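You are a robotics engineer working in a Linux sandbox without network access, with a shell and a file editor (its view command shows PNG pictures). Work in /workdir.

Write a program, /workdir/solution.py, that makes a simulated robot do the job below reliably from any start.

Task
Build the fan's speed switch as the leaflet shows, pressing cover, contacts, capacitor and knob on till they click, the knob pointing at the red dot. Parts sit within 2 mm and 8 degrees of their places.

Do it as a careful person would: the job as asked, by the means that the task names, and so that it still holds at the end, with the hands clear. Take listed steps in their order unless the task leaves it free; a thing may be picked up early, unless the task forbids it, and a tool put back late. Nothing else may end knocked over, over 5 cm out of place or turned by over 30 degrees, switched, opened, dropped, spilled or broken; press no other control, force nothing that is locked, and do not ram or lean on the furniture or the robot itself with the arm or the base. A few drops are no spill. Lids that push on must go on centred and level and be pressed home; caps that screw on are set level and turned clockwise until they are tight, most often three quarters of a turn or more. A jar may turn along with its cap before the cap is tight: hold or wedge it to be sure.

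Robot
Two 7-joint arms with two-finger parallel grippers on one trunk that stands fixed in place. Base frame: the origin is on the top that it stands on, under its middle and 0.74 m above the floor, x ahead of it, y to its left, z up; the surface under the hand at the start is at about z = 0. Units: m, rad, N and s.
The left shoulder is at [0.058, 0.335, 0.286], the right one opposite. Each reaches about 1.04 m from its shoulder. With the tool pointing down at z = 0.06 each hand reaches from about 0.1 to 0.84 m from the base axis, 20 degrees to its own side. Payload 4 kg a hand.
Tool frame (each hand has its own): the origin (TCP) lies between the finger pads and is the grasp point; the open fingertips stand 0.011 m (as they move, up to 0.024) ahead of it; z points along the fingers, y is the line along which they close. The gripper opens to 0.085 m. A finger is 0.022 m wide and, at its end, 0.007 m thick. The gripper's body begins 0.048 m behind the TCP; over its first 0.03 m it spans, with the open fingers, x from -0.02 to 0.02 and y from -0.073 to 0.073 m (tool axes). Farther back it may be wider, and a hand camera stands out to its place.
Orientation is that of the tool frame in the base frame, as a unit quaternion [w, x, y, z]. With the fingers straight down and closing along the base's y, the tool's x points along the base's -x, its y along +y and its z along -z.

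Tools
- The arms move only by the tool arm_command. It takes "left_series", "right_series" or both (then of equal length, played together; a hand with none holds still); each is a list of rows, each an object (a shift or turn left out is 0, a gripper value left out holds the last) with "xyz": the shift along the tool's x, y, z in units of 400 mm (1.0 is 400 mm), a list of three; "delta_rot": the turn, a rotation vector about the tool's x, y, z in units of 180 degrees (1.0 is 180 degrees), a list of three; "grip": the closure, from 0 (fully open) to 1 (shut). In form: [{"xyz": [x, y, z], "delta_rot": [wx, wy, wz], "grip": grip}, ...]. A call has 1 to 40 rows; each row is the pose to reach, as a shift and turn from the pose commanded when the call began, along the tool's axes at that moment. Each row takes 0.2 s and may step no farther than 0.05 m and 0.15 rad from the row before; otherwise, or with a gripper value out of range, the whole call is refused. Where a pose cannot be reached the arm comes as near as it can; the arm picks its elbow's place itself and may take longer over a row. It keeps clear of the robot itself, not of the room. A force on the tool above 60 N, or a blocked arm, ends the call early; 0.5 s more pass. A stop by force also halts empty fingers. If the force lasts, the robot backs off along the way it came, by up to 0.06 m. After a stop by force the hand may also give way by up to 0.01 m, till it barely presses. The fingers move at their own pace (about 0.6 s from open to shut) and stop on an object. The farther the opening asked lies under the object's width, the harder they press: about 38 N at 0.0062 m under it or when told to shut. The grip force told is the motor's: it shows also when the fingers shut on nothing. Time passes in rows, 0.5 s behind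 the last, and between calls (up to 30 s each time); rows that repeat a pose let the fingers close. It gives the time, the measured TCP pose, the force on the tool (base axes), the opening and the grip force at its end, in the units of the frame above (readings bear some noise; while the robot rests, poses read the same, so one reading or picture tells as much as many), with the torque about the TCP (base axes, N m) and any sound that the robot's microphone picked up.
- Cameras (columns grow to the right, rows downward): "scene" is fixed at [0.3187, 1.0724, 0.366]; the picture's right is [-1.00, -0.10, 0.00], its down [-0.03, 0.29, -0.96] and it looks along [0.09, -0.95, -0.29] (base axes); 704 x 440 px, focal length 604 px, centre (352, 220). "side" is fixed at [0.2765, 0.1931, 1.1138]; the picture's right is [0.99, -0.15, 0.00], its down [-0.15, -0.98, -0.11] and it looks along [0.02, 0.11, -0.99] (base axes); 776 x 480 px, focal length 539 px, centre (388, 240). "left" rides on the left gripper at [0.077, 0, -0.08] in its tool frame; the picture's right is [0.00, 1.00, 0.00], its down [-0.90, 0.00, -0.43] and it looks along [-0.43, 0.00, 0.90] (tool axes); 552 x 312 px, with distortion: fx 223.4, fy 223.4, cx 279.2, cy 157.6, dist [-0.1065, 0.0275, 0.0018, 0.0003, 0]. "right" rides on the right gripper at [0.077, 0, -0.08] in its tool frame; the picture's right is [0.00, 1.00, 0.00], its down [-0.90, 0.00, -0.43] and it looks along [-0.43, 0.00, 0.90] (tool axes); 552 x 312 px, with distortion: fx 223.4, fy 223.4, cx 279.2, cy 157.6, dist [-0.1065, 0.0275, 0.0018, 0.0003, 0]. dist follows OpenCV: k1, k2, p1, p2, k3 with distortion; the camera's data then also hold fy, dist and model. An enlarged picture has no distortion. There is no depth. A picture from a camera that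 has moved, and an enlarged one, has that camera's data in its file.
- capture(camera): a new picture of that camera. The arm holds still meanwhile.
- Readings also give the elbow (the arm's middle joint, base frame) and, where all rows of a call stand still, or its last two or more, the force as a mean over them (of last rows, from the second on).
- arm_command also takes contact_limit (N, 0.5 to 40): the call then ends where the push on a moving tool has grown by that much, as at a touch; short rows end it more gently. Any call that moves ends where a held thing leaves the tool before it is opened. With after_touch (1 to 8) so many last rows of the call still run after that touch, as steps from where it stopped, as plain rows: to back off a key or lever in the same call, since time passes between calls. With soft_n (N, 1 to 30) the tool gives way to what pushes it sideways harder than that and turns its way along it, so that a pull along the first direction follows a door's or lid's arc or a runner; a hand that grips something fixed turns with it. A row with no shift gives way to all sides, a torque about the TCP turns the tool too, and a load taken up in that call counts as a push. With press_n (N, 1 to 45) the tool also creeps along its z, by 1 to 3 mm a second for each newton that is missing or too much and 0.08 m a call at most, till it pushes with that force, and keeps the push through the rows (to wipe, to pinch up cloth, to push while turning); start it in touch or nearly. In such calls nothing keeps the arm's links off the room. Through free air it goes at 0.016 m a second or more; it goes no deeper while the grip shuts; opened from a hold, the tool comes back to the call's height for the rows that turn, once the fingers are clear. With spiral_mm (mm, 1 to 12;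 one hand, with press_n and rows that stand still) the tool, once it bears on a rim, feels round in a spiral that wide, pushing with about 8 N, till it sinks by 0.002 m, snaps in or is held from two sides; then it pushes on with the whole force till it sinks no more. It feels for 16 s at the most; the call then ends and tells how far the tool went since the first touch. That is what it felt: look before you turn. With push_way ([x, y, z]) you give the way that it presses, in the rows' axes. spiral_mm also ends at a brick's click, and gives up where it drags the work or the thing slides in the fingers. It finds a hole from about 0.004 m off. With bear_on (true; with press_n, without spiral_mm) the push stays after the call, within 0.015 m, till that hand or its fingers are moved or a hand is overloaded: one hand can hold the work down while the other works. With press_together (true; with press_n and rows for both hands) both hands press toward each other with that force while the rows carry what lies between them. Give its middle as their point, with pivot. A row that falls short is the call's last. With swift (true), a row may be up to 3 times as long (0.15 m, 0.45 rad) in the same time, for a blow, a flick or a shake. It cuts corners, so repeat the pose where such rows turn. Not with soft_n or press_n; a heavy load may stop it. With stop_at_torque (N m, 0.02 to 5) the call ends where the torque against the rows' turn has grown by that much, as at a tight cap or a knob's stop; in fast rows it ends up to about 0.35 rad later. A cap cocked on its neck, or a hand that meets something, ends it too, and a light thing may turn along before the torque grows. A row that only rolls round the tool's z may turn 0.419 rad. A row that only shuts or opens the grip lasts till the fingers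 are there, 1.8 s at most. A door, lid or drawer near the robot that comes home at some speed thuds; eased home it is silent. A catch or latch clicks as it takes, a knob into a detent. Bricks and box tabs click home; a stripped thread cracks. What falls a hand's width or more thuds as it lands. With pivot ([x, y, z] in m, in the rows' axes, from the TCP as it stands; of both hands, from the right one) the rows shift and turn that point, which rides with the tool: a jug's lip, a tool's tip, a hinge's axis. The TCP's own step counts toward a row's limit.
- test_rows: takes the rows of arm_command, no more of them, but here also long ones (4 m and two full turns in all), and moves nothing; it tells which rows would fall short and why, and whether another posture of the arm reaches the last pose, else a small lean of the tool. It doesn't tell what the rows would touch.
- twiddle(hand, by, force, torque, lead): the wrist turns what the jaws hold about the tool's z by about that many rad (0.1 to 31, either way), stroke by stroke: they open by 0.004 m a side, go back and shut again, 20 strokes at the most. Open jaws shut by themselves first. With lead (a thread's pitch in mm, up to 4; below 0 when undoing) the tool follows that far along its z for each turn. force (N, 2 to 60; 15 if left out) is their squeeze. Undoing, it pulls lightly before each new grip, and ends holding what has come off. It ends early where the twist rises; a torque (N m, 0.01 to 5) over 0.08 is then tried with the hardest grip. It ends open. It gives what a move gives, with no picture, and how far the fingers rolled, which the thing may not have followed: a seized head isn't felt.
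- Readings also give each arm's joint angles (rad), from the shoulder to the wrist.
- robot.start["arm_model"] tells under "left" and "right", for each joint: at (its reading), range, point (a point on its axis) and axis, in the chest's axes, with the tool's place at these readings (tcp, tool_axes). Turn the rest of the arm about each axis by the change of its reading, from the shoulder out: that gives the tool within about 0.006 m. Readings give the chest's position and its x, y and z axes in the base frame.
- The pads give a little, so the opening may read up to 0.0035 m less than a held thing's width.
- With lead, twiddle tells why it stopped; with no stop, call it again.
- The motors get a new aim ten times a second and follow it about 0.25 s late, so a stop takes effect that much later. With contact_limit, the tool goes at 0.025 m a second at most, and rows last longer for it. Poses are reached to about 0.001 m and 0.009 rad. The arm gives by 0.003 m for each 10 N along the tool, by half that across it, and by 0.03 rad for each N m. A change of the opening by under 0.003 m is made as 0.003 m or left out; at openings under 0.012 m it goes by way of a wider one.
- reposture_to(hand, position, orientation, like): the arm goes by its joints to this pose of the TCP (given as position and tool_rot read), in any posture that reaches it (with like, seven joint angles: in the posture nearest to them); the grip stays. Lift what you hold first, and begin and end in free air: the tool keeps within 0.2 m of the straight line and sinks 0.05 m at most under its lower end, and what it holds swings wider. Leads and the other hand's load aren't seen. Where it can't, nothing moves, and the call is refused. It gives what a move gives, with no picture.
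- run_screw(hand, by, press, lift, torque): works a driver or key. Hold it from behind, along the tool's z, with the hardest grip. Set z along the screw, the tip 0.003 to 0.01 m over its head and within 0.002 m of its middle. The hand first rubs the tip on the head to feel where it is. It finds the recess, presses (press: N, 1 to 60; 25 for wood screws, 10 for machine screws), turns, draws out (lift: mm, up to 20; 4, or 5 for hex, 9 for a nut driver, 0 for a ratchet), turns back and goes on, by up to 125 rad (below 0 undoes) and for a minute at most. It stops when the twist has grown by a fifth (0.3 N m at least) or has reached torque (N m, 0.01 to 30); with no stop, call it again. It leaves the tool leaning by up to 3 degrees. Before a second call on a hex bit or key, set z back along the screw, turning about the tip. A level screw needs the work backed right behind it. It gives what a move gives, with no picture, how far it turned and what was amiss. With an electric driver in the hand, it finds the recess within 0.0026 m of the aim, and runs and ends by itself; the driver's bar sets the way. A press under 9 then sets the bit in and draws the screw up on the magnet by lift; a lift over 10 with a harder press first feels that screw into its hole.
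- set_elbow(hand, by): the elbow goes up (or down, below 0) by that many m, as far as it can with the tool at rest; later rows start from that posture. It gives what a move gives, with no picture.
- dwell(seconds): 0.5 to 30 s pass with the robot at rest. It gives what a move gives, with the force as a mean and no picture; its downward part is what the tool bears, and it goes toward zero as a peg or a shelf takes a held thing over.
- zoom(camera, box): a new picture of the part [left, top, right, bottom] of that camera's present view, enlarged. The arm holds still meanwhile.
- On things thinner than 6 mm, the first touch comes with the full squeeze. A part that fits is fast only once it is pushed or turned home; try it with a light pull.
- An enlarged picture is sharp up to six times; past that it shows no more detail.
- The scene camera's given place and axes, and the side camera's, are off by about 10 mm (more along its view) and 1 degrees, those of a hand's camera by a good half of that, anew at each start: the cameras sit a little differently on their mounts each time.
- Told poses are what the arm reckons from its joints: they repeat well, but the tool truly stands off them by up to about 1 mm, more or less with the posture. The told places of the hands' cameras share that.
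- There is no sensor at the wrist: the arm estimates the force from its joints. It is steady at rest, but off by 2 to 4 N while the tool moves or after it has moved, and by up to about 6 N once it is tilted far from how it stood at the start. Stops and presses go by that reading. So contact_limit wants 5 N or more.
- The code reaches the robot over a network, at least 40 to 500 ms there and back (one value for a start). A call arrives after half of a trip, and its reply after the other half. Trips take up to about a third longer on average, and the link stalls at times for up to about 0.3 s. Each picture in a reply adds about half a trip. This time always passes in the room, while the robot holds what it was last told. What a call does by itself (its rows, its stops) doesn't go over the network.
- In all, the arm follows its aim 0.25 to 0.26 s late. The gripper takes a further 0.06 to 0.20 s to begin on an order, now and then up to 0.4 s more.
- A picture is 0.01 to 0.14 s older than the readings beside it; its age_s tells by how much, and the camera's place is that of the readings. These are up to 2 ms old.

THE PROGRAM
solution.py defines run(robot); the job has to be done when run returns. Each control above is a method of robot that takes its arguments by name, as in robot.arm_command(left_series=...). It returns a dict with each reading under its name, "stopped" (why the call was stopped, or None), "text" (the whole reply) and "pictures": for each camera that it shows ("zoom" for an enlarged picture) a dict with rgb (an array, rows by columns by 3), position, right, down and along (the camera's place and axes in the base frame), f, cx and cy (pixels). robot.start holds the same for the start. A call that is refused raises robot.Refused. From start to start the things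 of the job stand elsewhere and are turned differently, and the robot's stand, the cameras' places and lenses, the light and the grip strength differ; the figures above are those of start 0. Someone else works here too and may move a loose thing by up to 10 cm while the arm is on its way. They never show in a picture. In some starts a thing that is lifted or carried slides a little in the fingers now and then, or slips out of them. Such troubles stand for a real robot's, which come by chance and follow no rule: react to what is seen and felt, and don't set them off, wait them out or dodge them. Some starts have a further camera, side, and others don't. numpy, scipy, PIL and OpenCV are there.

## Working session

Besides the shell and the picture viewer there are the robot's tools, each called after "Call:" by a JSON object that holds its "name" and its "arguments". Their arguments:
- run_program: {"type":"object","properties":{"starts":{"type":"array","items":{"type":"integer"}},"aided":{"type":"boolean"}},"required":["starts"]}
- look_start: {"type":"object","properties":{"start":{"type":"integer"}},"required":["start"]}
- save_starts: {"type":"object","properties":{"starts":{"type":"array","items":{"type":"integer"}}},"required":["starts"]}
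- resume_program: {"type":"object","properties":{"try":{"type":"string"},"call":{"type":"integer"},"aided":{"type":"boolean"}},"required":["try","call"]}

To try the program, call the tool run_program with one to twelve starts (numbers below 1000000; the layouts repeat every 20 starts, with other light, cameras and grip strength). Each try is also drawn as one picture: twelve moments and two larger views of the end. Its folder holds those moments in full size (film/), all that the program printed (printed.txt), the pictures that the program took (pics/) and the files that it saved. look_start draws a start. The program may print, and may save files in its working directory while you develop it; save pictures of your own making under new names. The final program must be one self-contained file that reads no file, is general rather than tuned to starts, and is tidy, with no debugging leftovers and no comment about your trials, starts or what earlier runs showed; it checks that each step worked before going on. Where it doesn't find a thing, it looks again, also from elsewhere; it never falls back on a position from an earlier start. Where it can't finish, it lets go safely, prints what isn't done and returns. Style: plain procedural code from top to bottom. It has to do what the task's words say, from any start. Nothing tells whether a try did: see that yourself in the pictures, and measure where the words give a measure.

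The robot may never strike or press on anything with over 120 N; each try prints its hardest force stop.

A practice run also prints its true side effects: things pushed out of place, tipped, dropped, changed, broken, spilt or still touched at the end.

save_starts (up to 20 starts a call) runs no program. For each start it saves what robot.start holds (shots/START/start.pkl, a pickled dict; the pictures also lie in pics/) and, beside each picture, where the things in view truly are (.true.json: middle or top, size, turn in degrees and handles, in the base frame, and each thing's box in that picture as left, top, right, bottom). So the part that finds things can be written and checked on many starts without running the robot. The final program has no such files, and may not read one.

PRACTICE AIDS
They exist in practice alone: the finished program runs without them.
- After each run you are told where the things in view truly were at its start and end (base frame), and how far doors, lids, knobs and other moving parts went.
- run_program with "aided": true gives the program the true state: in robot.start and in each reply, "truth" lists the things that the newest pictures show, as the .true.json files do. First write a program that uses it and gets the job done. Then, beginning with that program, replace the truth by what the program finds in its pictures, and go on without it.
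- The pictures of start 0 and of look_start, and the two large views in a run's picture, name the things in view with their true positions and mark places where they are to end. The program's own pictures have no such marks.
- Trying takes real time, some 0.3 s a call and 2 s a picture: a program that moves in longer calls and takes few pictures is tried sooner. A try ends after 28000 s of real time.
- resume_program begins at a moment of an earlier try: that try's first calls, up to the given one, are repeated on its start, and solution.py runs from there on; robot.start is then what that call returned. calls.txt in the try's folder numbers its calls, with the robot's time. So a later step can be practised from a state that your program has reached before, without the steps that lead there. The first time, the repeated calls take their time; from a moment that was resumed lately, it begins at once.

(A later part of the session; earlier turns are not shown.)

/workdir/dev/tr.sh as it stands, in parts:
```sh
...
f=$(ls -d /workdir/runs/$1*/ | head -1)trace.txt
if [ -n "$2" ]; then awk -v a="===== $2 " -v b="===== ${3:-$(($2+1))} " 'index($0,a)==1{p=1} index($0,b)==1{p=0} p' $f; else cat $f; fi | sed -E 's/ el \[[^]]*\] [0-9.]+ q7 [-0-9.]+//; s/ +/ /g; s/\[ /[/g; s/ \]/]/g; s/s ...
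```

```bash
cd /workdir; cp dev/solution_076.py solution.py; echo leaning:; grep -c "leant\|blocked" runs/076_*/trace.txt | grep -v ":0"; echo sounds:; for r in runs/076_*; do grep -o "heard: [^']*" $r/trace.txt | sort | uniq -c | tr '\n' ' '; echo; done | sort | uniq -c; echo "all distinct reply lines:"; cat runs/07[06]_*/trace.txt runs/069_*/trace.txt | grep -o "\[[\"'][a-z].*[\"']\] t" | sed -E "s/[-0-9.]+//g; s/(left|right)/H/g" | tr -d '[]' | sed "s/\", /\n/g; s/', /\n/g" | tr -d "\"'" | sed 's/ t$//' | sort | uniq -c | sort -rn | cut -c1-200; grep -n -B8 -A12 TROUBLE runs/076_start794/trace.txt | cut -c1-220
```

```text
leaning:
sounds:
     12       6 heard: snap 
all distinct reply lines:
    338 stopped in row  (H hand): the force on the tool changed by as much as was asked; the commanded pose now lies on the rows line, as far along as the tool got
    216 heard: snap
     91 the H tool went since the first touch: , , 
     62 stopped in row  (H hand): it sank and bears again, or is held from two sides; the commanded pose is now the measured one
     21 stopped in row  (H hand): the held thing H the tool; the commanded pose is now the measured one
     18 stops so far: , the hardest at  N
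      1 stopped in row  (H hand): the force on the tool passed its limit at  N (the readings are from after the stop); the commanded pose is now the measured one
      1 heard: pop
125-  locate#33 sits_right spring q 0.80 d [ 0.6  0.3  0.2 15.  -3.8 -2.6] 0.1s
126-  sits True
127-===== 3 spring t 176.7 call 123
128-  choose pick_up right cost 4.1 gap 24 lean [ 0.11 -0.  ] rolls [0.19 0.23] 0.4s
129-    send r pick_up 10 gap 0.0240  to [190.2 384.1 100. ] err [-0.1  0.   0. ] F [-3.3, -1.5, 2.7] op 0.024 el [0.147 0.043 0.461] 0.01 q7 0.166  t 180.1
130-  locate#34 sight_part spring q 0.74 d [  0.5  -0.9  -0.    0.    0.  -58.5] 0.1s
131-    send r pick_up 17  {'contact_limit': 10} to [189.2 383.6  32.6] err [ 0.7 -0.1 -0.1] F [-2.9, -0.9, 1.1] op 0.024 el [0.148 0.052 0.438] 0.02 q7 0.105  t 184.5
132-  locate#35 sight_part spring q 0.08 d [ 1.7  0.8 -0.  -0.  -0.  40.4] 0.1s
133:!!! TROUBLE sight_part the spring is not where it was
134-    send r lift_clear 8   to [189.2 383.6 100. ] err [ 0.1 -0.3  0.4] F [-2.6, -2.0, 1.5] op 0.024 el [0.145 0.042 0.463] 0.01 q7 0.105  t 187.0
135-    send r park 14   to [250.7 -38.  151.5] err [ 0.5 -0.4 -0.7] F [-2.5, -0.8, 1.3] op 0.024 el [ 0.136 -0.237  0.689] 0.01 q7 0.155  t 190.5
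136-    send r park 13   to [ 308.7 -435.1  200. ] err [-0.5 -0.7 -0.4] F [-3.4, -0.7, 0.0] op 0.024 el [ 0.087 -0.333  0.706] 0.01 q7 0.194  t 193.7
137-   reposture_to  [-0.239, 0.058, 0.176, 2.192, -0.014, 0.897, 0.154] [0.0829, -0.3409, 0.7059] None 196.2
138-    send l go_over 9 gap 0.0850  to [220.2 386.8 170. ] err [ 0.6  0.4 -1.3] F [0.3, 0.6, -1.0] op 0.0852 el [0.019 0.296 0.703] 0.02 q7 0.937  t 198.9
139-  mosaic#36 [190.2 386.8   3.5]
140-  parts [('red key', [250.4, 339.9, 3.5], 88, 0.9), ('blue key', [252.1, 383.9, 3.5], 88, 0.88), ('yellow key', [248.6, 295.9, 3.5], 88, 0.8), ('spring', [191.4, 430.4, 3.5], 0, 0.75), ('white key', [253.6, 427.9, 3.
141-  odd truth []
142-  choose pick_up left cost 6.7 gap 24 lean [-0.17  0.29] rolls [-0.08 -0.24] 2.4s
143-    send l pick_up 10 gap 0.0240  to [198.2 434.3 100. ] err [-0.4 -0.1  0.5] F [-1.1, -0.8, 1.6] op 0.024 el [0.161 0.442 0.679] 0.03 q7 -0.07  t 207.0
144-  locate#37 sight_part spring q 0.64 d [-0.5 -0.8  0.  -0.   0.  23.6] 0.1s
145-    send l pick_up 17  {'contact_limit': 10} to [198.1 433.6  33. ] err [ 0.1 -0.3 -0.2] F [0.3, -0.5, 1.7] op 0.024 el [0.231 0.49  0.635] 0.03 q7 -0.152  t 211.4
```

```bash
cd /workdir; for f in runs/07[06]_*/trace.txt runs/069_*/trace.txt; do awk -v f=$f '/=====/{k=$3" "$4} /held thing left/{print substr(f,6,12), k, $3, $4}' $f; done | awk '{print $2,$3,$4,$5}' | sort | uniq -c; f=$(grep -l "held thing left" runs/076_*/trace.txt | head -1); grep -n -B5 -A5 "held thing left" $f | cut -c1-250 | head -40
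```

```text
     20 cover t lift_clear 6
      1 latch bar hover 7
      1 latch bar travel a
261-  locate#79 sight_foot FITTINGS q 0.83 d [ 0.2  0.3  0.1  0.  -0.   1.1] 0.4s
262-    send l press_home 16  {'contact_limit': 7} to [360.2 237.1  57.4] err [0.2 0.3 8.8] F [-1.3, 1.1, 3.7] op 0.0472 el [0.239 0.276 0.663] 0.00 q7 -0.901 ["stopped in row 14 (left hand): the force on the tool changed by as much as was asked; the
263-    send l press_home 5  {'press_n': 16} to [360.2 237.1  66.2] err [ 0.3  0.3 -0.6] F [-0.8, 1.0, 16.4] op 0.0476 el [0.239 0.275 0.663] 0.00 q7 -0.902  t 302.0
264-    send l press_home 5  {'press_n': 24} to [359.  237.9  58.8] err [0.8 0.3 5.8] F [-4.0, 0.1, 22.1] op 0.0452 el [0.24  0.277 0.663] 0.00 q7 -0.894 ['heard: snap'] t 304.1
265-    send l press_home 5  {'press_n': 20} to [357.8 238.8  55.4] err [ 1.9 -0.4  9.3] F [-3.7, -0.4, 20.3] op 0.0449 el [0.24  0.278 0.663] 0.00 q7 -0.89  t 305.7
266:    send l lift_clear 6   to [357.8 239.  100. ] err [  0.2  -0.9 -18.6] F [-1.6, 1.1, 2.3] op 0.0468 el [0.222 0.283 0.671] 0.00 q7 -0.895 ['stopped in row 3 (left hand): the held thing left the tool; the commanded pose is now the measured one']
267-===== 10 contact t 306.7 call 221
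268-    send l lift_clear 3   to [358.  238.1 100. ] err [ 0.3 -0.4  0.2] F [-2.7, 0.8, 2.0] op 0.0468 el [0.204 0.288 0.679] 0.00 q7 -0.901  t 307.9
269-  choose pick_up left cost 0.3 gap 24 lean [ 0. -0.] rolls [ 0.33 -0.58] 0.3s
270-    send l pick_up 13 gap 0.0240  to [175.7  75.8 100. ] err [-0.5  0.1  0.4] F [-1.9, 0.2, 2.5] op 0.0241 el [0.156 0.231 0.683] 0.05 q7 -0.606  t 311.4
271-  locate#80 sight_part contact q 0.83 d [-0.7  0.1  0.1 -0.1  0.   1.3] 0.1s
```

```bash
cd /workdir; cat src/p*.py > solution.py; cmp solution.py dev/solution_076.py && echo pure; wc -l solution.py; awk 'length>120' solution.py | wc -l; grep -n "open(\|pickle\|truth\|import \|log(" solution.py | grep -v "np.log("; grep -n "^\s*#" solution.py | grep -v "# -----"; python3 - <<'EOF'
import ast,re
src=open('/workdir/solution.py').read(); t=ast.parse(src)
names=[n.name for n in t.body if isinstance(n,(ast.FunctionDef,ast.ClassDef))]
for n in t.body:
    if isinstance(n,ast.Assign):
        names+=[x.id for tg in n.targets for x in ast.walk(tg) if isinstance(x,ast.Name)]
print('unused',[n for n in names if len(re.findall(r'\b'+n+r'\b',src))<2],'dups',[n for n in set(names) if names.count(n)>1])
EOF
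```

```text
pure
2079 solution.py
0
7:from itertools import product
9:import cv2
10:import numpy as np
11:from scipy.optimize import least_squares
12:from scipy.spatial.transform import Rotation
216:# period: the turn after which the part looks the same; grips: the tool's headings at which it can be held;
217:# width: its width between the fingers; tip: the height of the fingertips over its underside.
218:# A contact is held high, or the fingers' backs would unclip its neighbour as they open.
219:# The knob has twelve facets, and is held by two of them: held by its corners, it would roll in the fingers.
237:# place: on the foot; entry: the height over it at which the part meets its guide; guided: the height at which it
238:# can be let go; release: how far the fingers have room to open; thumbs: their gap for pressing it home.
460:# Hue, its half range, and the least and most saturation.
462:# Logarithms of red and of blue to green, taken against the trays' colour.
725:        # The commanded pose isn't told, and the joints move in small steps: average it from the readings.
1587:# The tool's pitches before and after a toppled part is turned: back, the camera comes down; forward, the plug box.
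1589:# The bulk of the hand, as boxes in the tool's axes: x from and to, half the width, and the z where each begins.
1942:    # The catch takes a little before the part is fully down.
unused ['run'] dups []
```

Call:
{"name": "run_program", "arguments": {"starts": [769,770,771,772,773,775,776,780,797,801,814,818]}}

```text
start 769: the program ran to its end; ended at 518 s after 352 calls; force stops 0; side effects: none; picture: runs/077_start769/film.png
truly, at the start (base frame, m): weighted fan foot middle [0.374, 0.223, 0.025], turned -126.0 degrees; key spring middle [0.567, 0.462, 0.011], turned -135.0 degrees; red switch key middle [0.548, 0.356, 0.017], turned -135.0 degrees; key spring middle [0.535, 0.431, 0.011], turned -135.0 degrees; white switch key middle [0.61, 0.417, 0.017], turned -135.0 degrees; key spring middle [0.504, 0.4, 0.011], turned -135.0 degrees; yellow switch key middle [0.516, 0.325, 0.017], turned -135.0 degrees; key spring middle [0.473, 0.369, 0.011], turned -135.0 degrees; blue switch key middle [0.579, 0.386, 0.017], turned -135.0 degrees; latch bar middle [0.614, 0.32, 0.012], turned -135.0 degrees; contact block middle [0.213, 0.125, 0.016], turned -139.0 degrees; contact block middle [0.171, 0.088, 0.016], turned -139.0 degrees; contact block middle [0.129, 0.052, 0.016], turned -139.0 degrees; switch cover middle [0.258, -0.011, 0.014], turned -139.0 degrees; capacitor middle [0.241, 0.075, 0.019], turned -139.0 degrees; timer knob middle [0.175, 0.017, 0.013], turned -139.0 degrees
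truly, at the end (base frame, m): weighted fan foot middle [0.374, 0.223, 0.025], turned -126.0 degrees; key spring middle [0.331, 0.238, 0.031], turned -85.0 degrees; red switch key middle [0.361, 0.28, 0.05], turned -126.0 degrees; key spring middle [0.36, 0.28, 0.031], turned -86.0 degrees; white switch key middle [0.346, 0.259, 0.05], turned -126.0 degrees; key spring middle [0.315, 0.217, 0.031], turned -83.0 degrees; yellow switch key middle [0.33, 0.238, 0.05], turned -126.0 degrees; key spring middle [0.345, 0.259, 0.031], turned -81.0 degrees; blue switch key middle [0.315, 0.216, 0.05], turned -126.0 degrees; latch bar middle [0.357, 0.234, 0.032], turned -126.0 degrees; contact block middle [0.391, 0.226, 0.036], turned -125.0 degrees; contact block middle [0.361, 0.184, 0.036], turned -126.0 degrees; contact block middle [0.376, 0.205, 0.036], turned -126.0 degrees; switch cover middle [0.344, 0.244, 0.034], turned -126.0 degrees; capacitor middle [0.447, 0.239, 0.039], turned -126.0 degrees; timer knob middle [0.382, 0.145, 0.034], turned -126.0 degrees
The speed switch is built.

start 770: the program ran to its end; ended at 572 s after 361 calls; force stops 0; side effects: none; picture: runs/077_start770/film.png
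truly, at the start (base frame, m): weighted fan foot middle [0.364, 0.243, 0.025], turned -133.0 degrees; key spring middle [0.551, 0.478, 0.011], turned -136.0 degrees; red switch key middle [0.53, 0.372, 0.017], turned -136.0 degrees; key spring middle [0.519, 0.447, 0.011], turned -136.0 degrees; white switch key middle [0.594, 0.433, 0.017], turned -136.0 degrees; key spring middle [0.487, 0.417, 0.011], turned -136.0 degrees; yellow switch key middle [0.498, 0.342, 0.017], turned -136.0 degrees; key spring middle [0.456, 0.386, 0.011], turned -136.0 degrees; blue switch key middle [0.562, 0.402, 0.017], turned -136.0 degrees; latch bar middle [0.596, 0.335, 0.012], turned -136.0 degrees; contact block middle [0.229, 0.137, 0.016], turned -141.0 degrees; contact block middle [0.185, 0.101, 0.016], turned -141.0 degrees; contact block middle [0.141, 0.066, 0.016], turned -141.0 degrees; switch cover middle [0.268, -0.001, 0.014], turned -141.0 degrees; capacitor middle [0.254, 0.085, 0.019], turned -141.0 degrees; timer knob middle [0.186, 0.03, 0.013], turned -141.0 degrees
truly, at the end (base frame, m): weighted fan foot middle [0.364, 0.243, 0.025], turned -133.0 degrees; key spring middle [0.322, 0.263, 0.031], turned -118.0 degrees; red switch key middle [0.358, 0.302, 0.05], turned -133.0 degrees; key spring middle [0.305, 0.245, 0.031], turned -86.0 degrees; white switch key middle [0.34, 0.283, 0.05], turned -133.0 degrees; key spring middle [0.34, 0.283, 0.031], turned -88.0 degrees; yellow switch key middle [0.323, 0.263, 0.05], turned -133.0 degrees; key spring middle [0.358, 0.302, 0.031], turned -90.0 degrees; blue switch key middle [0.305, 0.244, 0.05], turned -133.0 degrees; latch bar middle [0.349, 0.256, 0.032], turned -132.0 degrees; contact block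 middle [0.364, 0.226, 0.036], turned -133.0 degrees; contact block middle [0.347, 0.206, 0.036], turned -133.0 degrees; contact block middle [0.382, 0.245, 0.036], turned -133.0 degrees; switch cover middle [0.338, 0.268, 0.034], turned -132.0 degrees; capacitor middle [0.439, 0.251, 0.039], turned -132.0 degrees; timer knob middle [0.363, 0.165, 0.034], turned -132.0 degrees
The speed switch is built.

start 771: the program ran to its end; ended at 535 s after 364 calls; force stops 0; side effects: none; picture: runs/077_start771/film.png
truly, at the start (base frame, m): weighted fan foot middle [0.368, 0.207, 0.025], turned -141.0 degrees; key spring middle [0.544, 0.466, 0.011], turned -134.0 degrees; red switch key middle [0.528, 0.36, 0.017], turned -134.0 degrees; key spring middle [0.514, 0.434, 0.011], turned -134.0 degrees; white switch key middle [0.589, 0.423, 0.017], turned -134.0 degrees; key spring middle [0.483, 0.403, 0.011], turned -134.0 degrees; yellow switch key middle [0.497, 0.328, 0.017], turned -134.0 degrees; key spring middle [0.453, 0.371, 0.011], turned -134.0 degrees; blue switch key middle [0.558, 0.391, 0.017], turned -134.0 degrees; latch bar middle [0.595, 0.326, 0.012], turned -134.0 degrees; contact block middle [0.211, 0.115, 0.016], turned -135.0 degrees; contact block middle [0.172, 0.076, 0.016], turned -135.0 degrees; contact block middle [0.132, 0.036, 0.016], turned -135.0 degrees; switch cover middle [0.265, -0.018, 0.014], turned -135.0 degrees; capacitor middle [0.243, 0.067, 0.019], turned -135.0 degrees; timer knob middle [0.18, 0.005, 0.013], turned -135.0 degrees
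truly, at the end (base frame, m): weighted fan foot middle [0.368, 0.207, 0.025], turned -141.0 degrees; key spring middle [0.311, 0.217, 0.031], turned -121.0 degrees; red switch key middle [0.37, 0.266, 0.05], turned -141.0 degrees; key spring middle [0.331, 0.233, 0.031], turned -94.0 degrees; white switch key middle [0.35, 0.249, 0.05], turned -141.0 degrees; key spring middle [0.351, 0.249, 0.031], turned -95.0 degrees; yellow switch key middle [0.33, 0.232, 0.05], turned -141.0 degrees; key spring middle [0.371, 0.266, 0.031], turned -99.0 degrees; blue switch key middle [0.31, 0.216, 0.05], turned -141.0 degrees; latch bar middle [0.356, 0.222, 0.032], turned -141.0 degrees; contact block middle [0.346, 0.173, 0.036], turned -142.0 degrees; contact block middle [0.386, 0.206, 0.036], turned -142.0 degrees; contact block middle [0.366, 0.19, 0.036], turned -141.0 degrees; switch cover middle [0.345, 0.235, 0.034], turned -141.0 degrees; capacitor middle [0.443, 0.204, 0.039], turned -141.0 degrees; timer knob middle [0.356, 0.13, 0.034], turned -140.0 degrees
The speed switch is built.

start 772: the program ran to its end; ended at 566 s after 360 calls; force stops 0; side effects: none; picture: runs/077_start772/film.png
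truly, at the start (base frame, m): weighted fan foot middle [0.371, 0.202, 0.025], turned -134.0 degrees; key spring middle [0.554, 0.449, 0.011], turned -131.0 degrees; red switch key middle [0.542, 0.341, 0.017], turned -131.0 degrees; key spring middle [0.525, 0.415, 0.011], turned -131.0 degrees; white switch key middle [0.6, 0.408, 0.017], turned -131.0 degrees; key spring middle [0.496, 0.382, 0.011], turned -131.0 degrees; yellow switch key middle [0.514, 0.308, 0.017], turned -131.0 degrees; key spring middle [0.467, 0.349, 0.011], turned -131.0 degrees; blue switch key middle [0.571, 0.375, 0.017], turned -131.0 degrees; latch bar middle [0.611, 0.311, 0.012], turned -131.0 degrees; contact block middle [0.221, 0.102, 0.016], turned -132.0 degrees; contact block middle [0.184, 0.061, 0.016], turned -132.0 degrees; contact block middle [0.146, 0.019, 0.016], turned -132.0 degrees; switch cover middle [0.282, -0.027, 0.014], turned -132.0 degrees; capacitor middle [0.255, 0.056, 0.019], turned -132.0 degrees; timer knob middle [0.196, -0.009, 0.013], turned -132.0 degrees
truly, at the end (base frame, m): weighted fan foot middle [0.37, 0.202, 0.025], turned -135.0 degrees; key spring middle [0.312, 0.206, 0.031], turned -85.0 degrees; red switch key middle [0.367, 0.261, 0.05], turned -135.0 degrees; key spring middle [0.33, 0.224, 0.031], turned -85.0 degrees; white switch key middle [0.348, 0.243, 0.05], turned -135.0 degrees; key spring middle [0.367, 0.261, 0.031], turned -85.0 degrees; yellow switch key middle [0.33, 0.224, 0.05], turned -135.0 degrees; key spring middle [0.349, 0.242, 0.031], turned -84.0 degrees; blue switch key middle [0.312, 0.206, 0.05], turned -135.0 degrees; latch bar middle [0.356, 0.216, 0.032], turned -135.0 degrees; contact block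 middle [0.388, 0.203, 0.036], turned -135.0 degrees; contact block middle [0.352, 0.166, 0.036], turned -135.0 degrees; contact block middle [0.37, 0.185, 0.036], turned -134.0 degrees; switch cover middle [0.345, 0.228, 0.034], turned -135.0 degrees; capacitor middle [0.445, 0.207, 0.039], turned -135.0 degrees; timer knob middle [0.367, 0.125, 0.034], turned -135.0 degrees
The speed switch is built.

start 773: the program ran to its end; ended at 664 s after 350 calls; force stops 0; side effects: none; picture: runs/077_start773/film.png
truly, at the start (base frame, m): weighted fan foot middle [0.36, 0.236, 0.025], turned -142.0 degrees; key spring middle [0.556, 0.465, 0.011], turned -131.0 degrees; red switch key middle [0.545, 0.358, 0.017], turned -131.0 degrees; key spring middle [0.527, 0.432, 0.011], turned -131.0 degrees; white switch key middle [0.602, 0.424, 0.017], turned -131.0 degrees; key spring middle [0.498, 0.399, 0.011], turned -131.0 degrees; yellow switch key middle [0.516, 0.325, 0.017], turned -131.0 degrees; key spring middle [0.469, 0.365, 0.011], turned -131.0 degrees; blue switch key middle [0.574, 0.391, 0.017], turned -131.0 degrees; latch bar middle [0.614, 0.327, 0.012], turned -131.0 degrees; contact block middle [0.198, 0.128, 0.016], turned -134.0 degrees; contact block middle [0.159, 0.088, 0.016], turned -134.0 degrees; contact block middle [0.12, 0.047, 0.016], turned -134.0 degrees; switch cover middle [0.254, -0.004, 0.014], turned -134.0 degrees; capacitor middle [0.23, 0.08, 0.019], turned -134.0 degrees; timer knob middle [0.169, 0.017, 0.013], turned -134.0 degrees
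truly, at the end (base frame, m): weighted fan foot middle [0.36, 0.236, 0.025], turned -142.0 degrees; key spring middle [0.302, 0.247, 0.031], turned -120.0 degrees; red switch key middle [0.364, 0.295, 0.05], turned -142.0 degrees; key spring middle [0.323, 0.263, 0.031], turned -92.0 degrees; white switch key middle [0.343, 0.279, 0.05], turned -142.0 degrees; key spring middle [0.364, 0.295, 0.031], turned -92.0 degrees; yellow switch key middle [0.322, 0.263, 0.05], turned -142.0 degrees; key spring middle [0.343, 0.279, 0.031], turned -93.0 degrees; blue switch key middle [0.302, 0.247, 0.05], turned -142.0 degrees; latch bar middle [0.348, 0.252, 0.032], turned -142.0 degrees; contact block middle [0.336, 0.203, 0.036], turned -142.0 degrees; contact block middle [0.377, 0.235, 0.036], turned -143.0 degrees; contact block middle [0.357, 0.219, 0.036], turned -144.0 degrees; switch cover middle [0.338, 0.264, 0.034], turned -142.0 degrees; capacitor middle [0.435, 0.231, 0.039], turned -142.0 degrees; timer knob middle [0.346, 0.159, 0.034], turned -142.0 degrees
The speed switch is built.

start 775: the program ran to its end; ended at 551 s after 366 calls; force stops 0; side effects: none; picture: runs/077_start775/film.png
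truly, at the start (base frame, m): weighted fan foot middle [0.358, 0.215, 0.025], turned -136.0 degrees; key spring middle [0.549, 0.464, 0.011], turned -138.0 degrees; red switch key middle [0.526, 0.359, 0.017], turned -138.0 degrees; key spring middle [0.516, 0.434, 0.011], turned -138.0 degrees; white switch key middle [0.591, 0.418, 0.017], turned -138.0 degrees; key spring middle [0.484, 0.405, 0.011], turned -138.0 degrees; yellow switch key middle [0.493, 0.329, 0.017], turned -138.0 degrees; key spring middle [0.451, 0.375, 0.011], turned -138.0 degrees; blue switch key middle [0.558, 0.388, 0.017], turned -138.0 degrees; latch bar middle [0.59, 0.32, 0.012], turned -138.0 degrees; contact block middle [0.231, 0.102, 0.016], turned -137.0 degrees; contact block middle [0.19, 0.064, 0.016], turned -137.0 degrees; contact block middle [0.149, 0.026, 0.016], turned -137.0 degrees; switch cover middle [0.28, -0.033, 0.014], turned -137.0 degrees; capacitor middle [0.26, 0.053, 0.019], turned -137.0 degrees; timer knob middle [0.196, -0.007, 0.013], turned -137.0 degrees
truly, at the end (base frame, m): weighted fan foot middle [0.358, 0.215, 0.025], turned -136.0 degrees; key spring middle [0.318, 0.238, 0.031], turned -127.0 degrees; red switch key middle [0.355, 0.274, 0.05], turned -136.0 degrees; key spring middle [0.336, 0.256, 0.031], turned -95.0 degrees; white switch key middle [0.337, 0.256, 0.05], turned -136.0 degrees; key spring middle [0.3, 0.22, 0.031], turned -96.0 degrees; yellow switch key middle [0.318, 0.238, 0.05], turned -136.0 degrees; key spring middle [0.356, 0.274, 0.031], turned -96.0 degrees; blue switch key middle [0.299, 0.22, 0.05], turned -137.0 degrees; latch bar middle [0.344, 0.23, 0.032], turned -136.0 degrees; contact block middle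 [0.338, 0.18, 0.036], turned -137.0 degrees; contact block middle [0.375, 0.216, 0.036], turned -136.0 degrees; contact block middle [0.356, 0.198, 0.036], turned -136.0 degrees; switch cover middle [0.333, 0.241, 0.034], turned -136.0 degrees; capacitor middle [0.433, 0.218, 0.039], turned -136.0 degrees; timer knob middle [0.352, 0.138, 0.034], turned -136.0 degrees
The speed switch is built.

start 776: the program ran to its end; ended at 543 s after 355 calls; force stops 1, the hardest at 60 N; side effects: none; picture: runs/077_start776/film.png
truly, at the start (base frame, m): weighted fan foot middle [0.385, 0.19, 0.025], turned -130.0 degrees; key spring middle [0.565, 0.451, 0.011], turned -131.0 degrees; red switch key middle [0.554, 0.344, 0.017], turned -131.0 degrees; key spring middle [0.536, 0.418, 0.011], turned -131.0 degrees; white switch key middle [0.612, 0.41, 0.017], turned -131.0 degrees; key spring middle [0.507, 0.385, 0.011], turned -131.0 degrees; yellow switch key middle [0.525, 0.311, 0.017], turned -131.0 degrees; key spring middle [0.478, 0.351, 0.011], turned -131.0 degrees; blue switch key middle [0.583, 0.377, 0.017], turned -131.0 degrees; latch bar middle [0.623, 0.313, 0.012], turned -131.0 degrees; contact block middle [0.191, 0.128, 0.016], turned -133.0 degrees; contact block middle [0.153, 0.087, 0.016], turned -133.0 degrees; contact block middle [0.115, 0.046, 0.016], turned -133.0 degrees; switch cover middle [0.25, -0.002, 0.014], turned -133.0 degrees; capacitor middle [0.224, 0.082, 0.019], turned -133.0 degrees; timer knob middle [0.164, 0.017, 0.013], turned -133.0 degrees
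truly, at the end (base frame, m): weighted fan foot middle [0.385, 0.19, 0.025], turned -130.0 degrees; key spring middle [0.326, 0.189, 0.031], turned -82.0 degrees; red switch key middle [0.376, 0.248, 0.05], turned -130.0 degrees; key spring middle [0.343, 0.209, 0.031], turned -85.0 degrees; white switch key middle [0.36, 0.228, 0.05], turned -130.0 degrees; key spring middle [0.359, 0.229, 0.031], turned -86.0 degrees; yellow switch key middle [0.343, 0.209, 0.05], turned -131.0 degrees; key spring middle [0.376, 0.248, 0.031], turned -81.0 degrees; blue switch key middle [0.326, 0.189, 0.05], turned -130.0 degrees; latch bar middle [0.37, 0.203, 0.032], turned -130.0 degrees; contact block middle [0.385, 0.172, 0.036], turned -132.0 degrees; contact block middle [0.369, 0.153, 0.036], turned -130.0 degrees; contact block middle [0.402, 0.192, 0.036], turned -130.0 degrees; switch cover middle [0.357, 0.213, 0.034], turned -130.0 degrees; capacitor middle [0.459, 0.201, 0.039], turned -130.0 degrees; timer knob middle [0.387, 0.112, 0.034], turned -130.0 degrees
The speed switch is built.

start 780: the program ran to its end; ended at 524 s after 356 calls; force stops 0; side effects: none; picture: runs/077_start780/film.png
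truly, at the start (base frame, m): weighted fan foot middle [0.346, 0.22, 0.025], turned -131.0 degrees; key spring middle [0.536, 0.464, 0.011], turned -118.0 degrees; red switch key middle [0.549, 0.357, 0.017], turned -118.0 degrees; key spring middle [0.515, 0.426, 0.011], turned -118.0 degrees; white switch key middle [0.59, 0.435, 0.017], turned -118.0 degrees; key spring middle [0.494, 0.387, 0.011], turned -118.0 degrees; yellow switch key middle [0.528, 0.319, 0.017], turned -118.0 degrees; key spring middle [0.473, 0.348, 0.011], turned -118.0 degrees; blue switch key middle [0.57, 0.396, 0.017], turned -118.0 degrees; latch bar middle [0.622, 0.343, 0.012], turned -118.0 degrees; contact block middle [0.211, 0.115, 0.016], turned -135.0 degrees; contact block middle [0.172, 0.076, 0.016], turned -135.0 degrees; contact block middle [0.132, 0.036, 0.016], turned -135.0 degrees; switch cover middle [0.265, -0.018, 0.014], turned -135.0 degrees; capacitor middle [0.243, 0.067, 0.019], turned -135.0 degrees; timer knob middle [0.18, 0.005, 0.013], turned -135.0 degrees
truly, at the end (base frame, m): weighted fan foot middle [0.346, 0.22, 0.025], turned -131.0 degrees; key spring middle [0.288, 0.22, 0.031], turned -102.0 degrees; red switch key middle [0.338, 0.278, 0.05], turned -131.0 degrees; key spring middle [0.304, 0.239, 0.031], turned -64.0 degrees; white switch key middle [0.321, 0.258, 0.05], turned -131.0 degrees; key spring middle [0.338, 0.278, 0.031], turned -71.0 degrees; yellow switch key middle [0.304, 0.239, 0.05], turned -131.0 degrees; key spring middle [0.321, 0.258, 0.031], turned -72.0 degrees; blue switch key middle [0.287, 0.219, 0.05], turned -131.0 degrees; latch bar middle [0.331, 0.233, 0.032], turned -131.0 degrees; contact block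 middle [0.364, 0.222, 0.036], turned -131.0 degrees; contact block middle [0.33, 0.183, 0.036], turned -131.0 degrees; contact block middle [0.347, 0.202, 0.036], turned -131.0 degrees; switch cover middle [0.319, 0.244, 0.034], turned -131.0 degrees; capacitor middle [0.42, 0.23, 0.039], turned -131.0 degrees; timer knob middle [0.348, 0.142, 0.034], turned -130.0 degrees
The speed switch is built.

start 797: the program ran to its end; ended at 672 s after 413 calls; force stops 0; side effects: none; picture: runs/077_start797/film.png
truly, at the start (base frame, m): weighted fan foot middle [0.232, -0.101, 0.025], turned -87.0 degrees; key spring middle [0.156, 0.215, 0.011], turned -88.0 degrees; red switch key middle [0.221, 0.129, 0.017], turned -88.0 degrees; key spring middle [0.157, 0.171, 0.011], turned -88.0 degrees; white switch key middle [0.218, 0.217, 0.017], turned -88.0 degrees; key spring middle [0.159, 0.127, 0.011], turned -88.0 degrees; yellow switch key middle [0.222, 0.085, 0.017], turned -88.0 degrees; key spring middle [0.161, 0.083, 0.011], turned -88.0 degrees; blue switch key middle [0.219, 0.173, 0.017], turned -88.0 degrees; latch bar middle [0.292, 0.154, 0.012], turned -88.0 degrees; contact block middle [0.168, -0.269, 0.016], turned -90.0 degrees; contact block middle [0.168, -0.325, 0.016], turned -90.0 degrees; contact block middle [0.168, -0.381, 0.016], turned -90.0 degrees; switch cover middle [0.3, -0.325, 0.014], turned -90.0 degrees; capacitor middle [0.224, -0.281, 0.019], turned -90.0 degrees; timer knob middle [0.224, -0.369, 0.013], turned -90.0 degrees
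truly, at the end (base frame, m): weighted fan foot middle [0.232, -0.101, 0.025], turned -87.0 degrees; red switch key middle [0.187, -0.064, 0.05], turned -87.0 degrees; white switch key middle [0.188, -0.091, 0.05], turned -87.0 degrees; yellow switch key middle [0.189, -0.117, 0.05], turned -87.0 degrees; blue switch key middle [0.19, -0.142, 0.05], turned -87.0 degrees; latch bar middle [0.213, -0.102, 0.032], turned -87.0 degrees; contact block middle [0.246, -0.139, 0.036], turned -87.0 degrees; contact block middle [0.245, -0.113, 0.036], turned -88.0 degrees; contact block middle [0.244, -0.087, 0.036], turned -87.0 degrees; switch cover middle [0.196, -0.103, 0.034], turned -87.0 degrees; capacitor middle [0.279, -0.042, 0.039], turned -87.0 degrees; timer knob middle [0.287, -0.156, 0.034], turned -87.0 degrees; contact tray middle [0.24, -0.325, 0.006], turned -90.0 degrees; switch leaflet middle [0.505, -0.081, 0.133], turned -88.0 degrees; key tray middle [0.23, 0.152, 0.006], turned -88.0 degrees
Trying again: the spring is not where it was.
The speed switch is built.

start 801: the program ran to its end; ended at 560 s after 383 calls; force stops 0; side effects: none; picture: runs/077_start801/film.png
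truly, at the start (base frame, m): weighted fan foot middle [0.232, -0.088, 0.025], turned -101.0 degrees; key spring middle [0.155, 0.219, 0.011], turned -88.0 degrees; red switch key middle [0.219, 0.133, 0.017], turned -88.0 degrees; key spring middle [0.156, 0.175, 0.011], turned -88.0 degrees; white switch key middle [0.217, 0.221, 0.017], turned -88.0 degrees; key spring middle [0.157, 0.131, 0.011], turned -88.0 degrees; yellow switch key middle [0.221, 0.089, 0.017], turned -88.0 degrees; key spring middle [0.159, 0.087, 0.011], turned -88.0 degrees; blue switch key middle [0.218, 0.177, 0.017], turned -88.0 degrees; latch bar middle [0.291, 0.158, 0.012], turned -88.0 degrees; contact block middle [0.168, -0.269, 0.016], turned -90.0 degrees; contact block middle [0.168, -0.325, 0.016], turned -90.0 degrees; contact block middle [0.168, -0.381, 0.016], turned -90.0 degrees; switch cover middle [0.3, -0.325, 0.014], turned -90.0 degrees; capacitor middle [0.224, -0.281, 0.019], turned -90.0 degrees; timer knob middle [0.224, -0.369, 0.013], turned -90.0 degrees
truly, at the end (base frame, m): weighted fan foot middle [0.232, -0.088, 0.025], turned -101.0 degrees; key spring middle [0.182, -0.118, 0.031], turned -34.0 degrees; red switch key middle [0.196, -0.042, 0.05], turned -101.0 degrees; key spring middle [0.187, -0.092, 0.031], turned -72.0 degrees; white switch key middle [0.192, -0.068, 0.05], turned -101.0 degrees; key spring middle [0.196, -0.042, 0.031], turned -98.0 degrees; yellow switch key middle [0.187, -0.093, 0.05], turned -101.0 degrees; key spring middle [0.192, -0.068, 0.031], turned -102.0 degrees; blue switch key middle [0.182, -0.119, 0.05], turned -101.0 degrees; latch bar middle [0.213, -0.084, 0.032], turned -101.0 degrees; contact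 block middle [0.242, -0.103, 0.036], turned -101.0 degrees; contact block middle [0.237, -0.129, 0.036], turned -100.0 degrees; contact block middle [0.246, -0.078, 0.036], turned -102.0 degrees; switch cover middle [0.197, -0.082, 0.034], turned -101.0 degrees; capacitor middle [0.292, -0.043, 0.039], turned -100.0 degrees; timer knob middle [0.273, -0.155, 0.034], turned -99.0 degrees
The speed switch is built.

start 814: the program ran to its end; ended at 790 s after 443 calls; force stops 0; side effects: none; picture: runs/077_start814/film.png
truly, at the start (base frame, m): weighted fan foot middle [0.187, 0.129, 0.025], turned -89.0 degrees; red switch key middle [0.251, 0.34, 0.017], turned -92.0 degrees; white switch key middle [0.253, 0.428, 0.017], turned -92.0 degrees; yellow switch key middle [0.25, 0.296, 0.017], turned -92.0 degrees; blue switch key middle [0.252, 0.384, 0.017], turned -92.0 degrees; latch bar middle [0.324, 0.36, 0.012], turned -92.0 degrees; contact block middle [0.161, -0.069, 0.016], turned -94.0 degrees; contact block middle [0.157, -0.125, 0.016], turned -94.0 degrees; contact block middle [0.153, -0.181, 0.016], turned -94.0 degrees; switch cover middle [0.289, -0.134, 0.014], turned -94.0 degrees; capacitor middle [0.216, -0.085, 0.019], turned -94.0 degrees; timer knob middle [0.21, -0.173, 0.013], turned -94.0 degrees; switch leaflet middle [0.499, 0.124, 0.133], turned -92.0 degrees; contact tray middle [0.229, -0.13, 0.006], turned -94.0 degrees; key tray middle [0.262, 0.362, 0.006], turned -92.0 degrees
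truly, at the end (base frame, m): weighted fan foot middle [0.187, 0.129, 0.025], turned -89.0 degrees; key spring middle [0.144, 0.115, 0.031], turned -91.0 degrees; red switch key middle [0.142, 0.167, 0.05], turned -89.0 degrees; key spring middle [0.142, 0.167, 0.031], turned -89.0 degrees; white switch key middle [0.143, 0.141, 0.05], turned -89.0 degrees; key spring middle [0.143, 0.141, 0.031], turned -89.0 degrees; yellow switch key middle [0.144, 0.115, 0.05], turned -88.0 degrees; key spring middle [0.144, 0.09, 0.031], turned -56.0 degrees; blue switch key middle [0.144, 0.089, 0.05], turned -89.0 degrees; latch bar middle [0.168, 0.128, 0.032], turned -89.0 degrees; contact block middle [0.2, 0.09, 0.036], turned -89.0 degrees; contact block middle [0.199, 0.142, 0.036], turned -89.0 degrees; contact block middle [0.2, 0.117, 0.036], turned -89.0 degrees; switch cover middle [0.151, 0.128, 0.034], turned -89.0 degrees; capacitor middle [0.236, 0.186, 0.038], turned -88.0 degrees; timer knob middle [0.241, 0.072, 0.034], turned -91.0 degrees
Trying again: the spring is not where it was.
The speed switch is built.

start 818: the program ran to its end; ended at 590 s after 392 calls; force stops 0; side effects: none; picture: runs/077_start818/film.png
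truly, at the start (base frame, m): weighted fan foot middle [0.368, -0.184, 0.025], turned -56.0 degrees; key spring middle [0.127, 0.005, 0.011], turned -44.0 degrees; red switch key middle [0.234, -0.011, 0.017], turned -44.0 degrees; key spring middle [0.159, -0.025, 0.011], turned -44.0 degrees; white switch key middle [0.17, 0.05, 0.017], turned -44.0 degrees; key spring middle [0.191, -0.056, 0.011], turned -44.0 degrees; yellow switch key middle [0.266, -0.041, 0.017], turned -44.0 degrees; key spring middle [0.223, -0.086, 0.011], turned -44.0 degrees; blue switch key middle [0.202, 0.019, 0.017], turned -44.0 degrees; latch bar middle [0.267, 0.056, 0.012], turned -44.0 degrees; contact block middle [0.447, -0.357, 0.016], turned -46.0 degrees; contact block middle [0.486, -0.397, 0.016], turned -46.0 degrees; contact block middle [0.525, -0.437, 0.016], turned -46.0 degrees; switch cover middle [0.581, -0.305, 0.014], turned -46.0 degrees; capacitor middle [0.496, -0.326, 0.019], turned -46.0 degrees; timer knob middle [0.557, -0.389, 0.013], turned -46.0 degrees
truly, at the end (base frame, m): weighted fan foot middle [0.368, -0.184, 0.025], turned -56.0 degrees; red switch key middle [0.31, -0.177, 0.05], turned -55.0 degrees; white switch key middle [0.324, -0.198, 0.05], turned -55.0 degrees; yellow switch key middle [0.339, -0.22, 0.05], turned -55.0 degrees; blue switch key middle [0.354, -0.241, 0.05], turned -55.0 degrees; latch bar middle [0.351, -0.195, 0.032], turned -56.0 degrees; contact block middle [0.4, -0.209, 0.036], turned -56.0 degrees; contact block middle [0.385, -0.188, 0.036], turned -56.0 degrees; contact block middle [0.37, -0.167, 0.036], turned -56.0 degrees; switch cover middle [0.338, -0.204, 0.034], turned -55.0 degrees; capacitor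 middle [0.378, -0.11, 0.039], turned -55.0 degrees; timer knob middle [0.444, -0.203, 0.034], turned -55.0 degrees; switch leaflet middle [0.58, 0.014, 0.133], turned -44.0 degrees; contact tray middle [0.538, -0.347, 0.006], turned -46.0 degrees; key tray middle [0.225, 0.011, 0.006], turned -44.0 degrees
Trying again: the cover is not where it was.
The speed switch is built.
```

```bash
cd /workdir; cmp solution.py runs/077_start776/solution.py && cmp solution.py dev/solution_076.py && echo "solution.py = file of run 077"; cat runs/077_*/printed.txt | sort | uniq -c; grep -n -i "stop\|force\|60" runs/077_start776/calls.txt | grep -v "^[0-9]*:[0-9]* [0-9.]* s [a-z_]*$" | head; ls runs/077_start776 runs/077_start776/film
```

```text
solution.py = file of run 077
     12 The speed switch is built.
      1 Trying again: the cover is not where it was.
      2 Trying again: the spring is not where it was.
runs/077_start776:
calls.txt
film
film.png
pics
printed.txt
solution.py

runs/077_start776/film:
00_0s.png
01_23s.png
02_45s.png
03_80s.png
04_106s.png
05_137s.png
06_180s.png
07_227s.png
08_285s.png
09_357s.png
10_452s.png
11_543s.png
```

View /workdir/runs/077_start797/film.png

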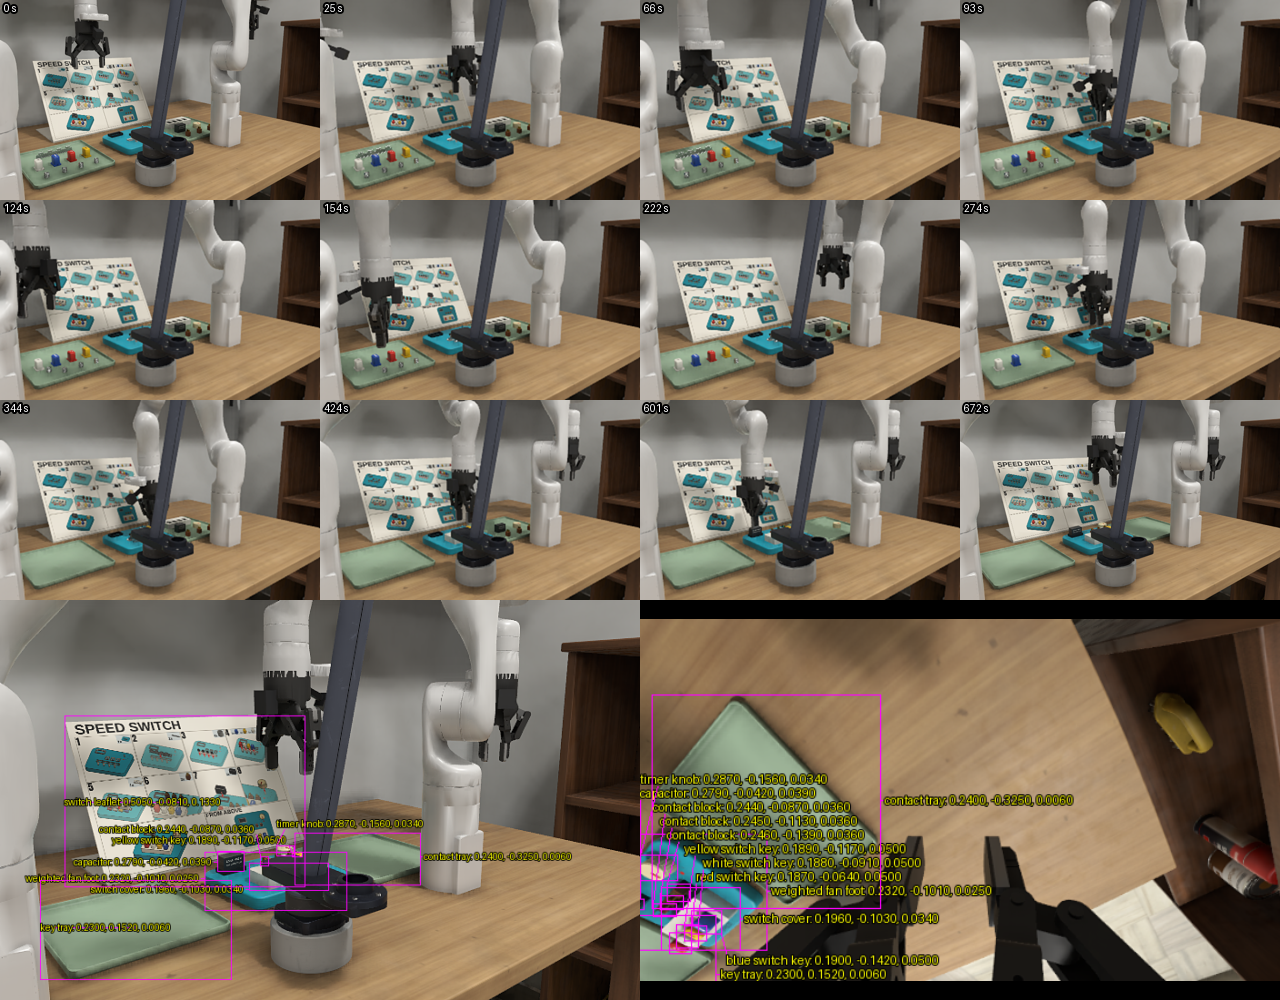

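View /workdir/runs/077_start776/film.png

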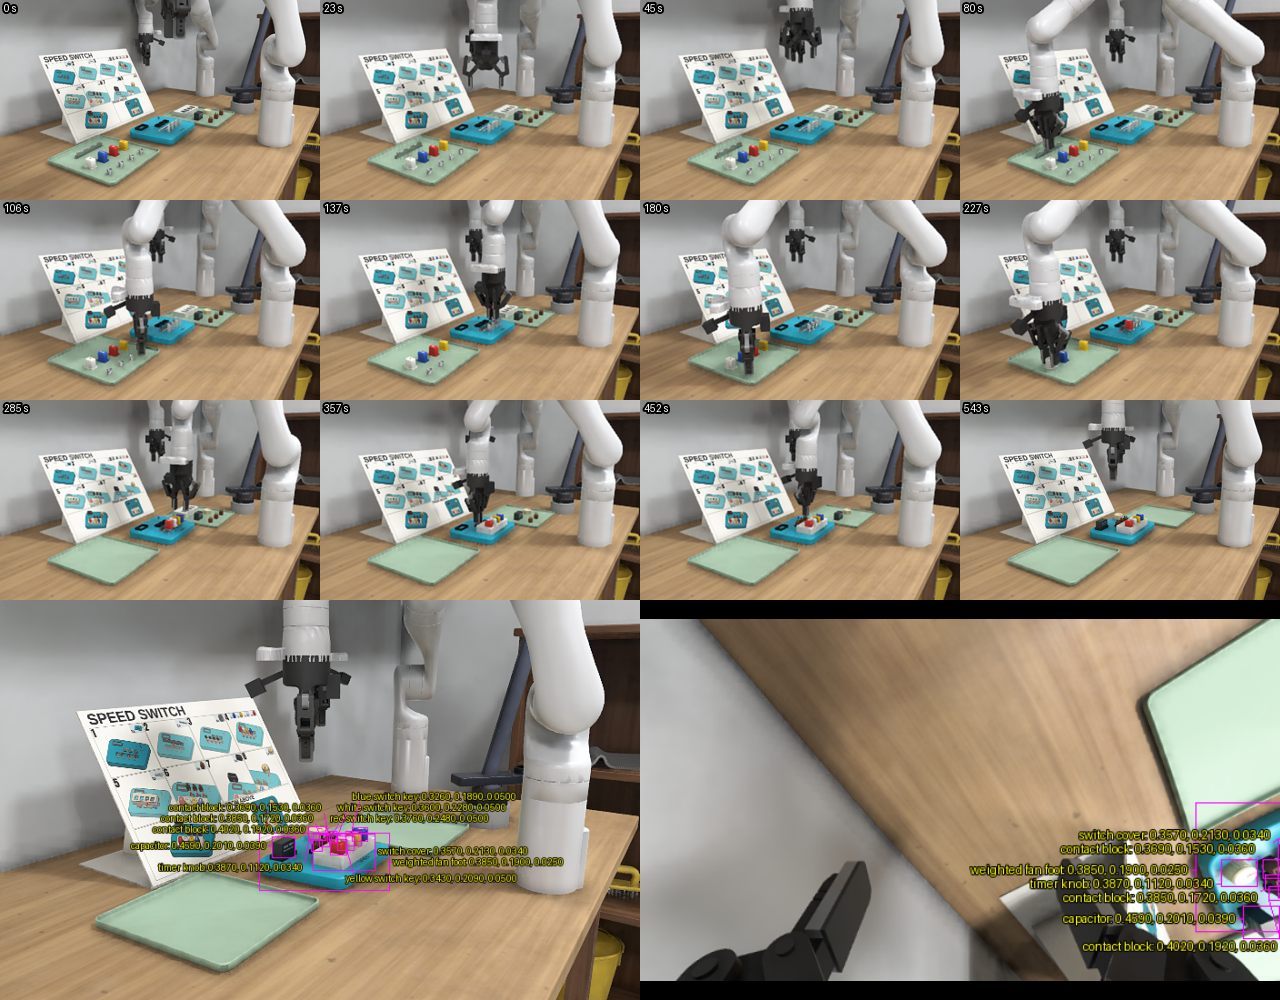

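```bash
cd /workdir && cmp solution.py dev/solution_076.py && echo same && wc -l solution.py && python3 -c "import ast;ast.parse(open('solution.py').read());print('parses')" && grep -nE "open\(|np\.load|imread|imwrite|pickle|truth|\.save\(" solution.py | head
```

```text
same
2079 solution.py
parses
```

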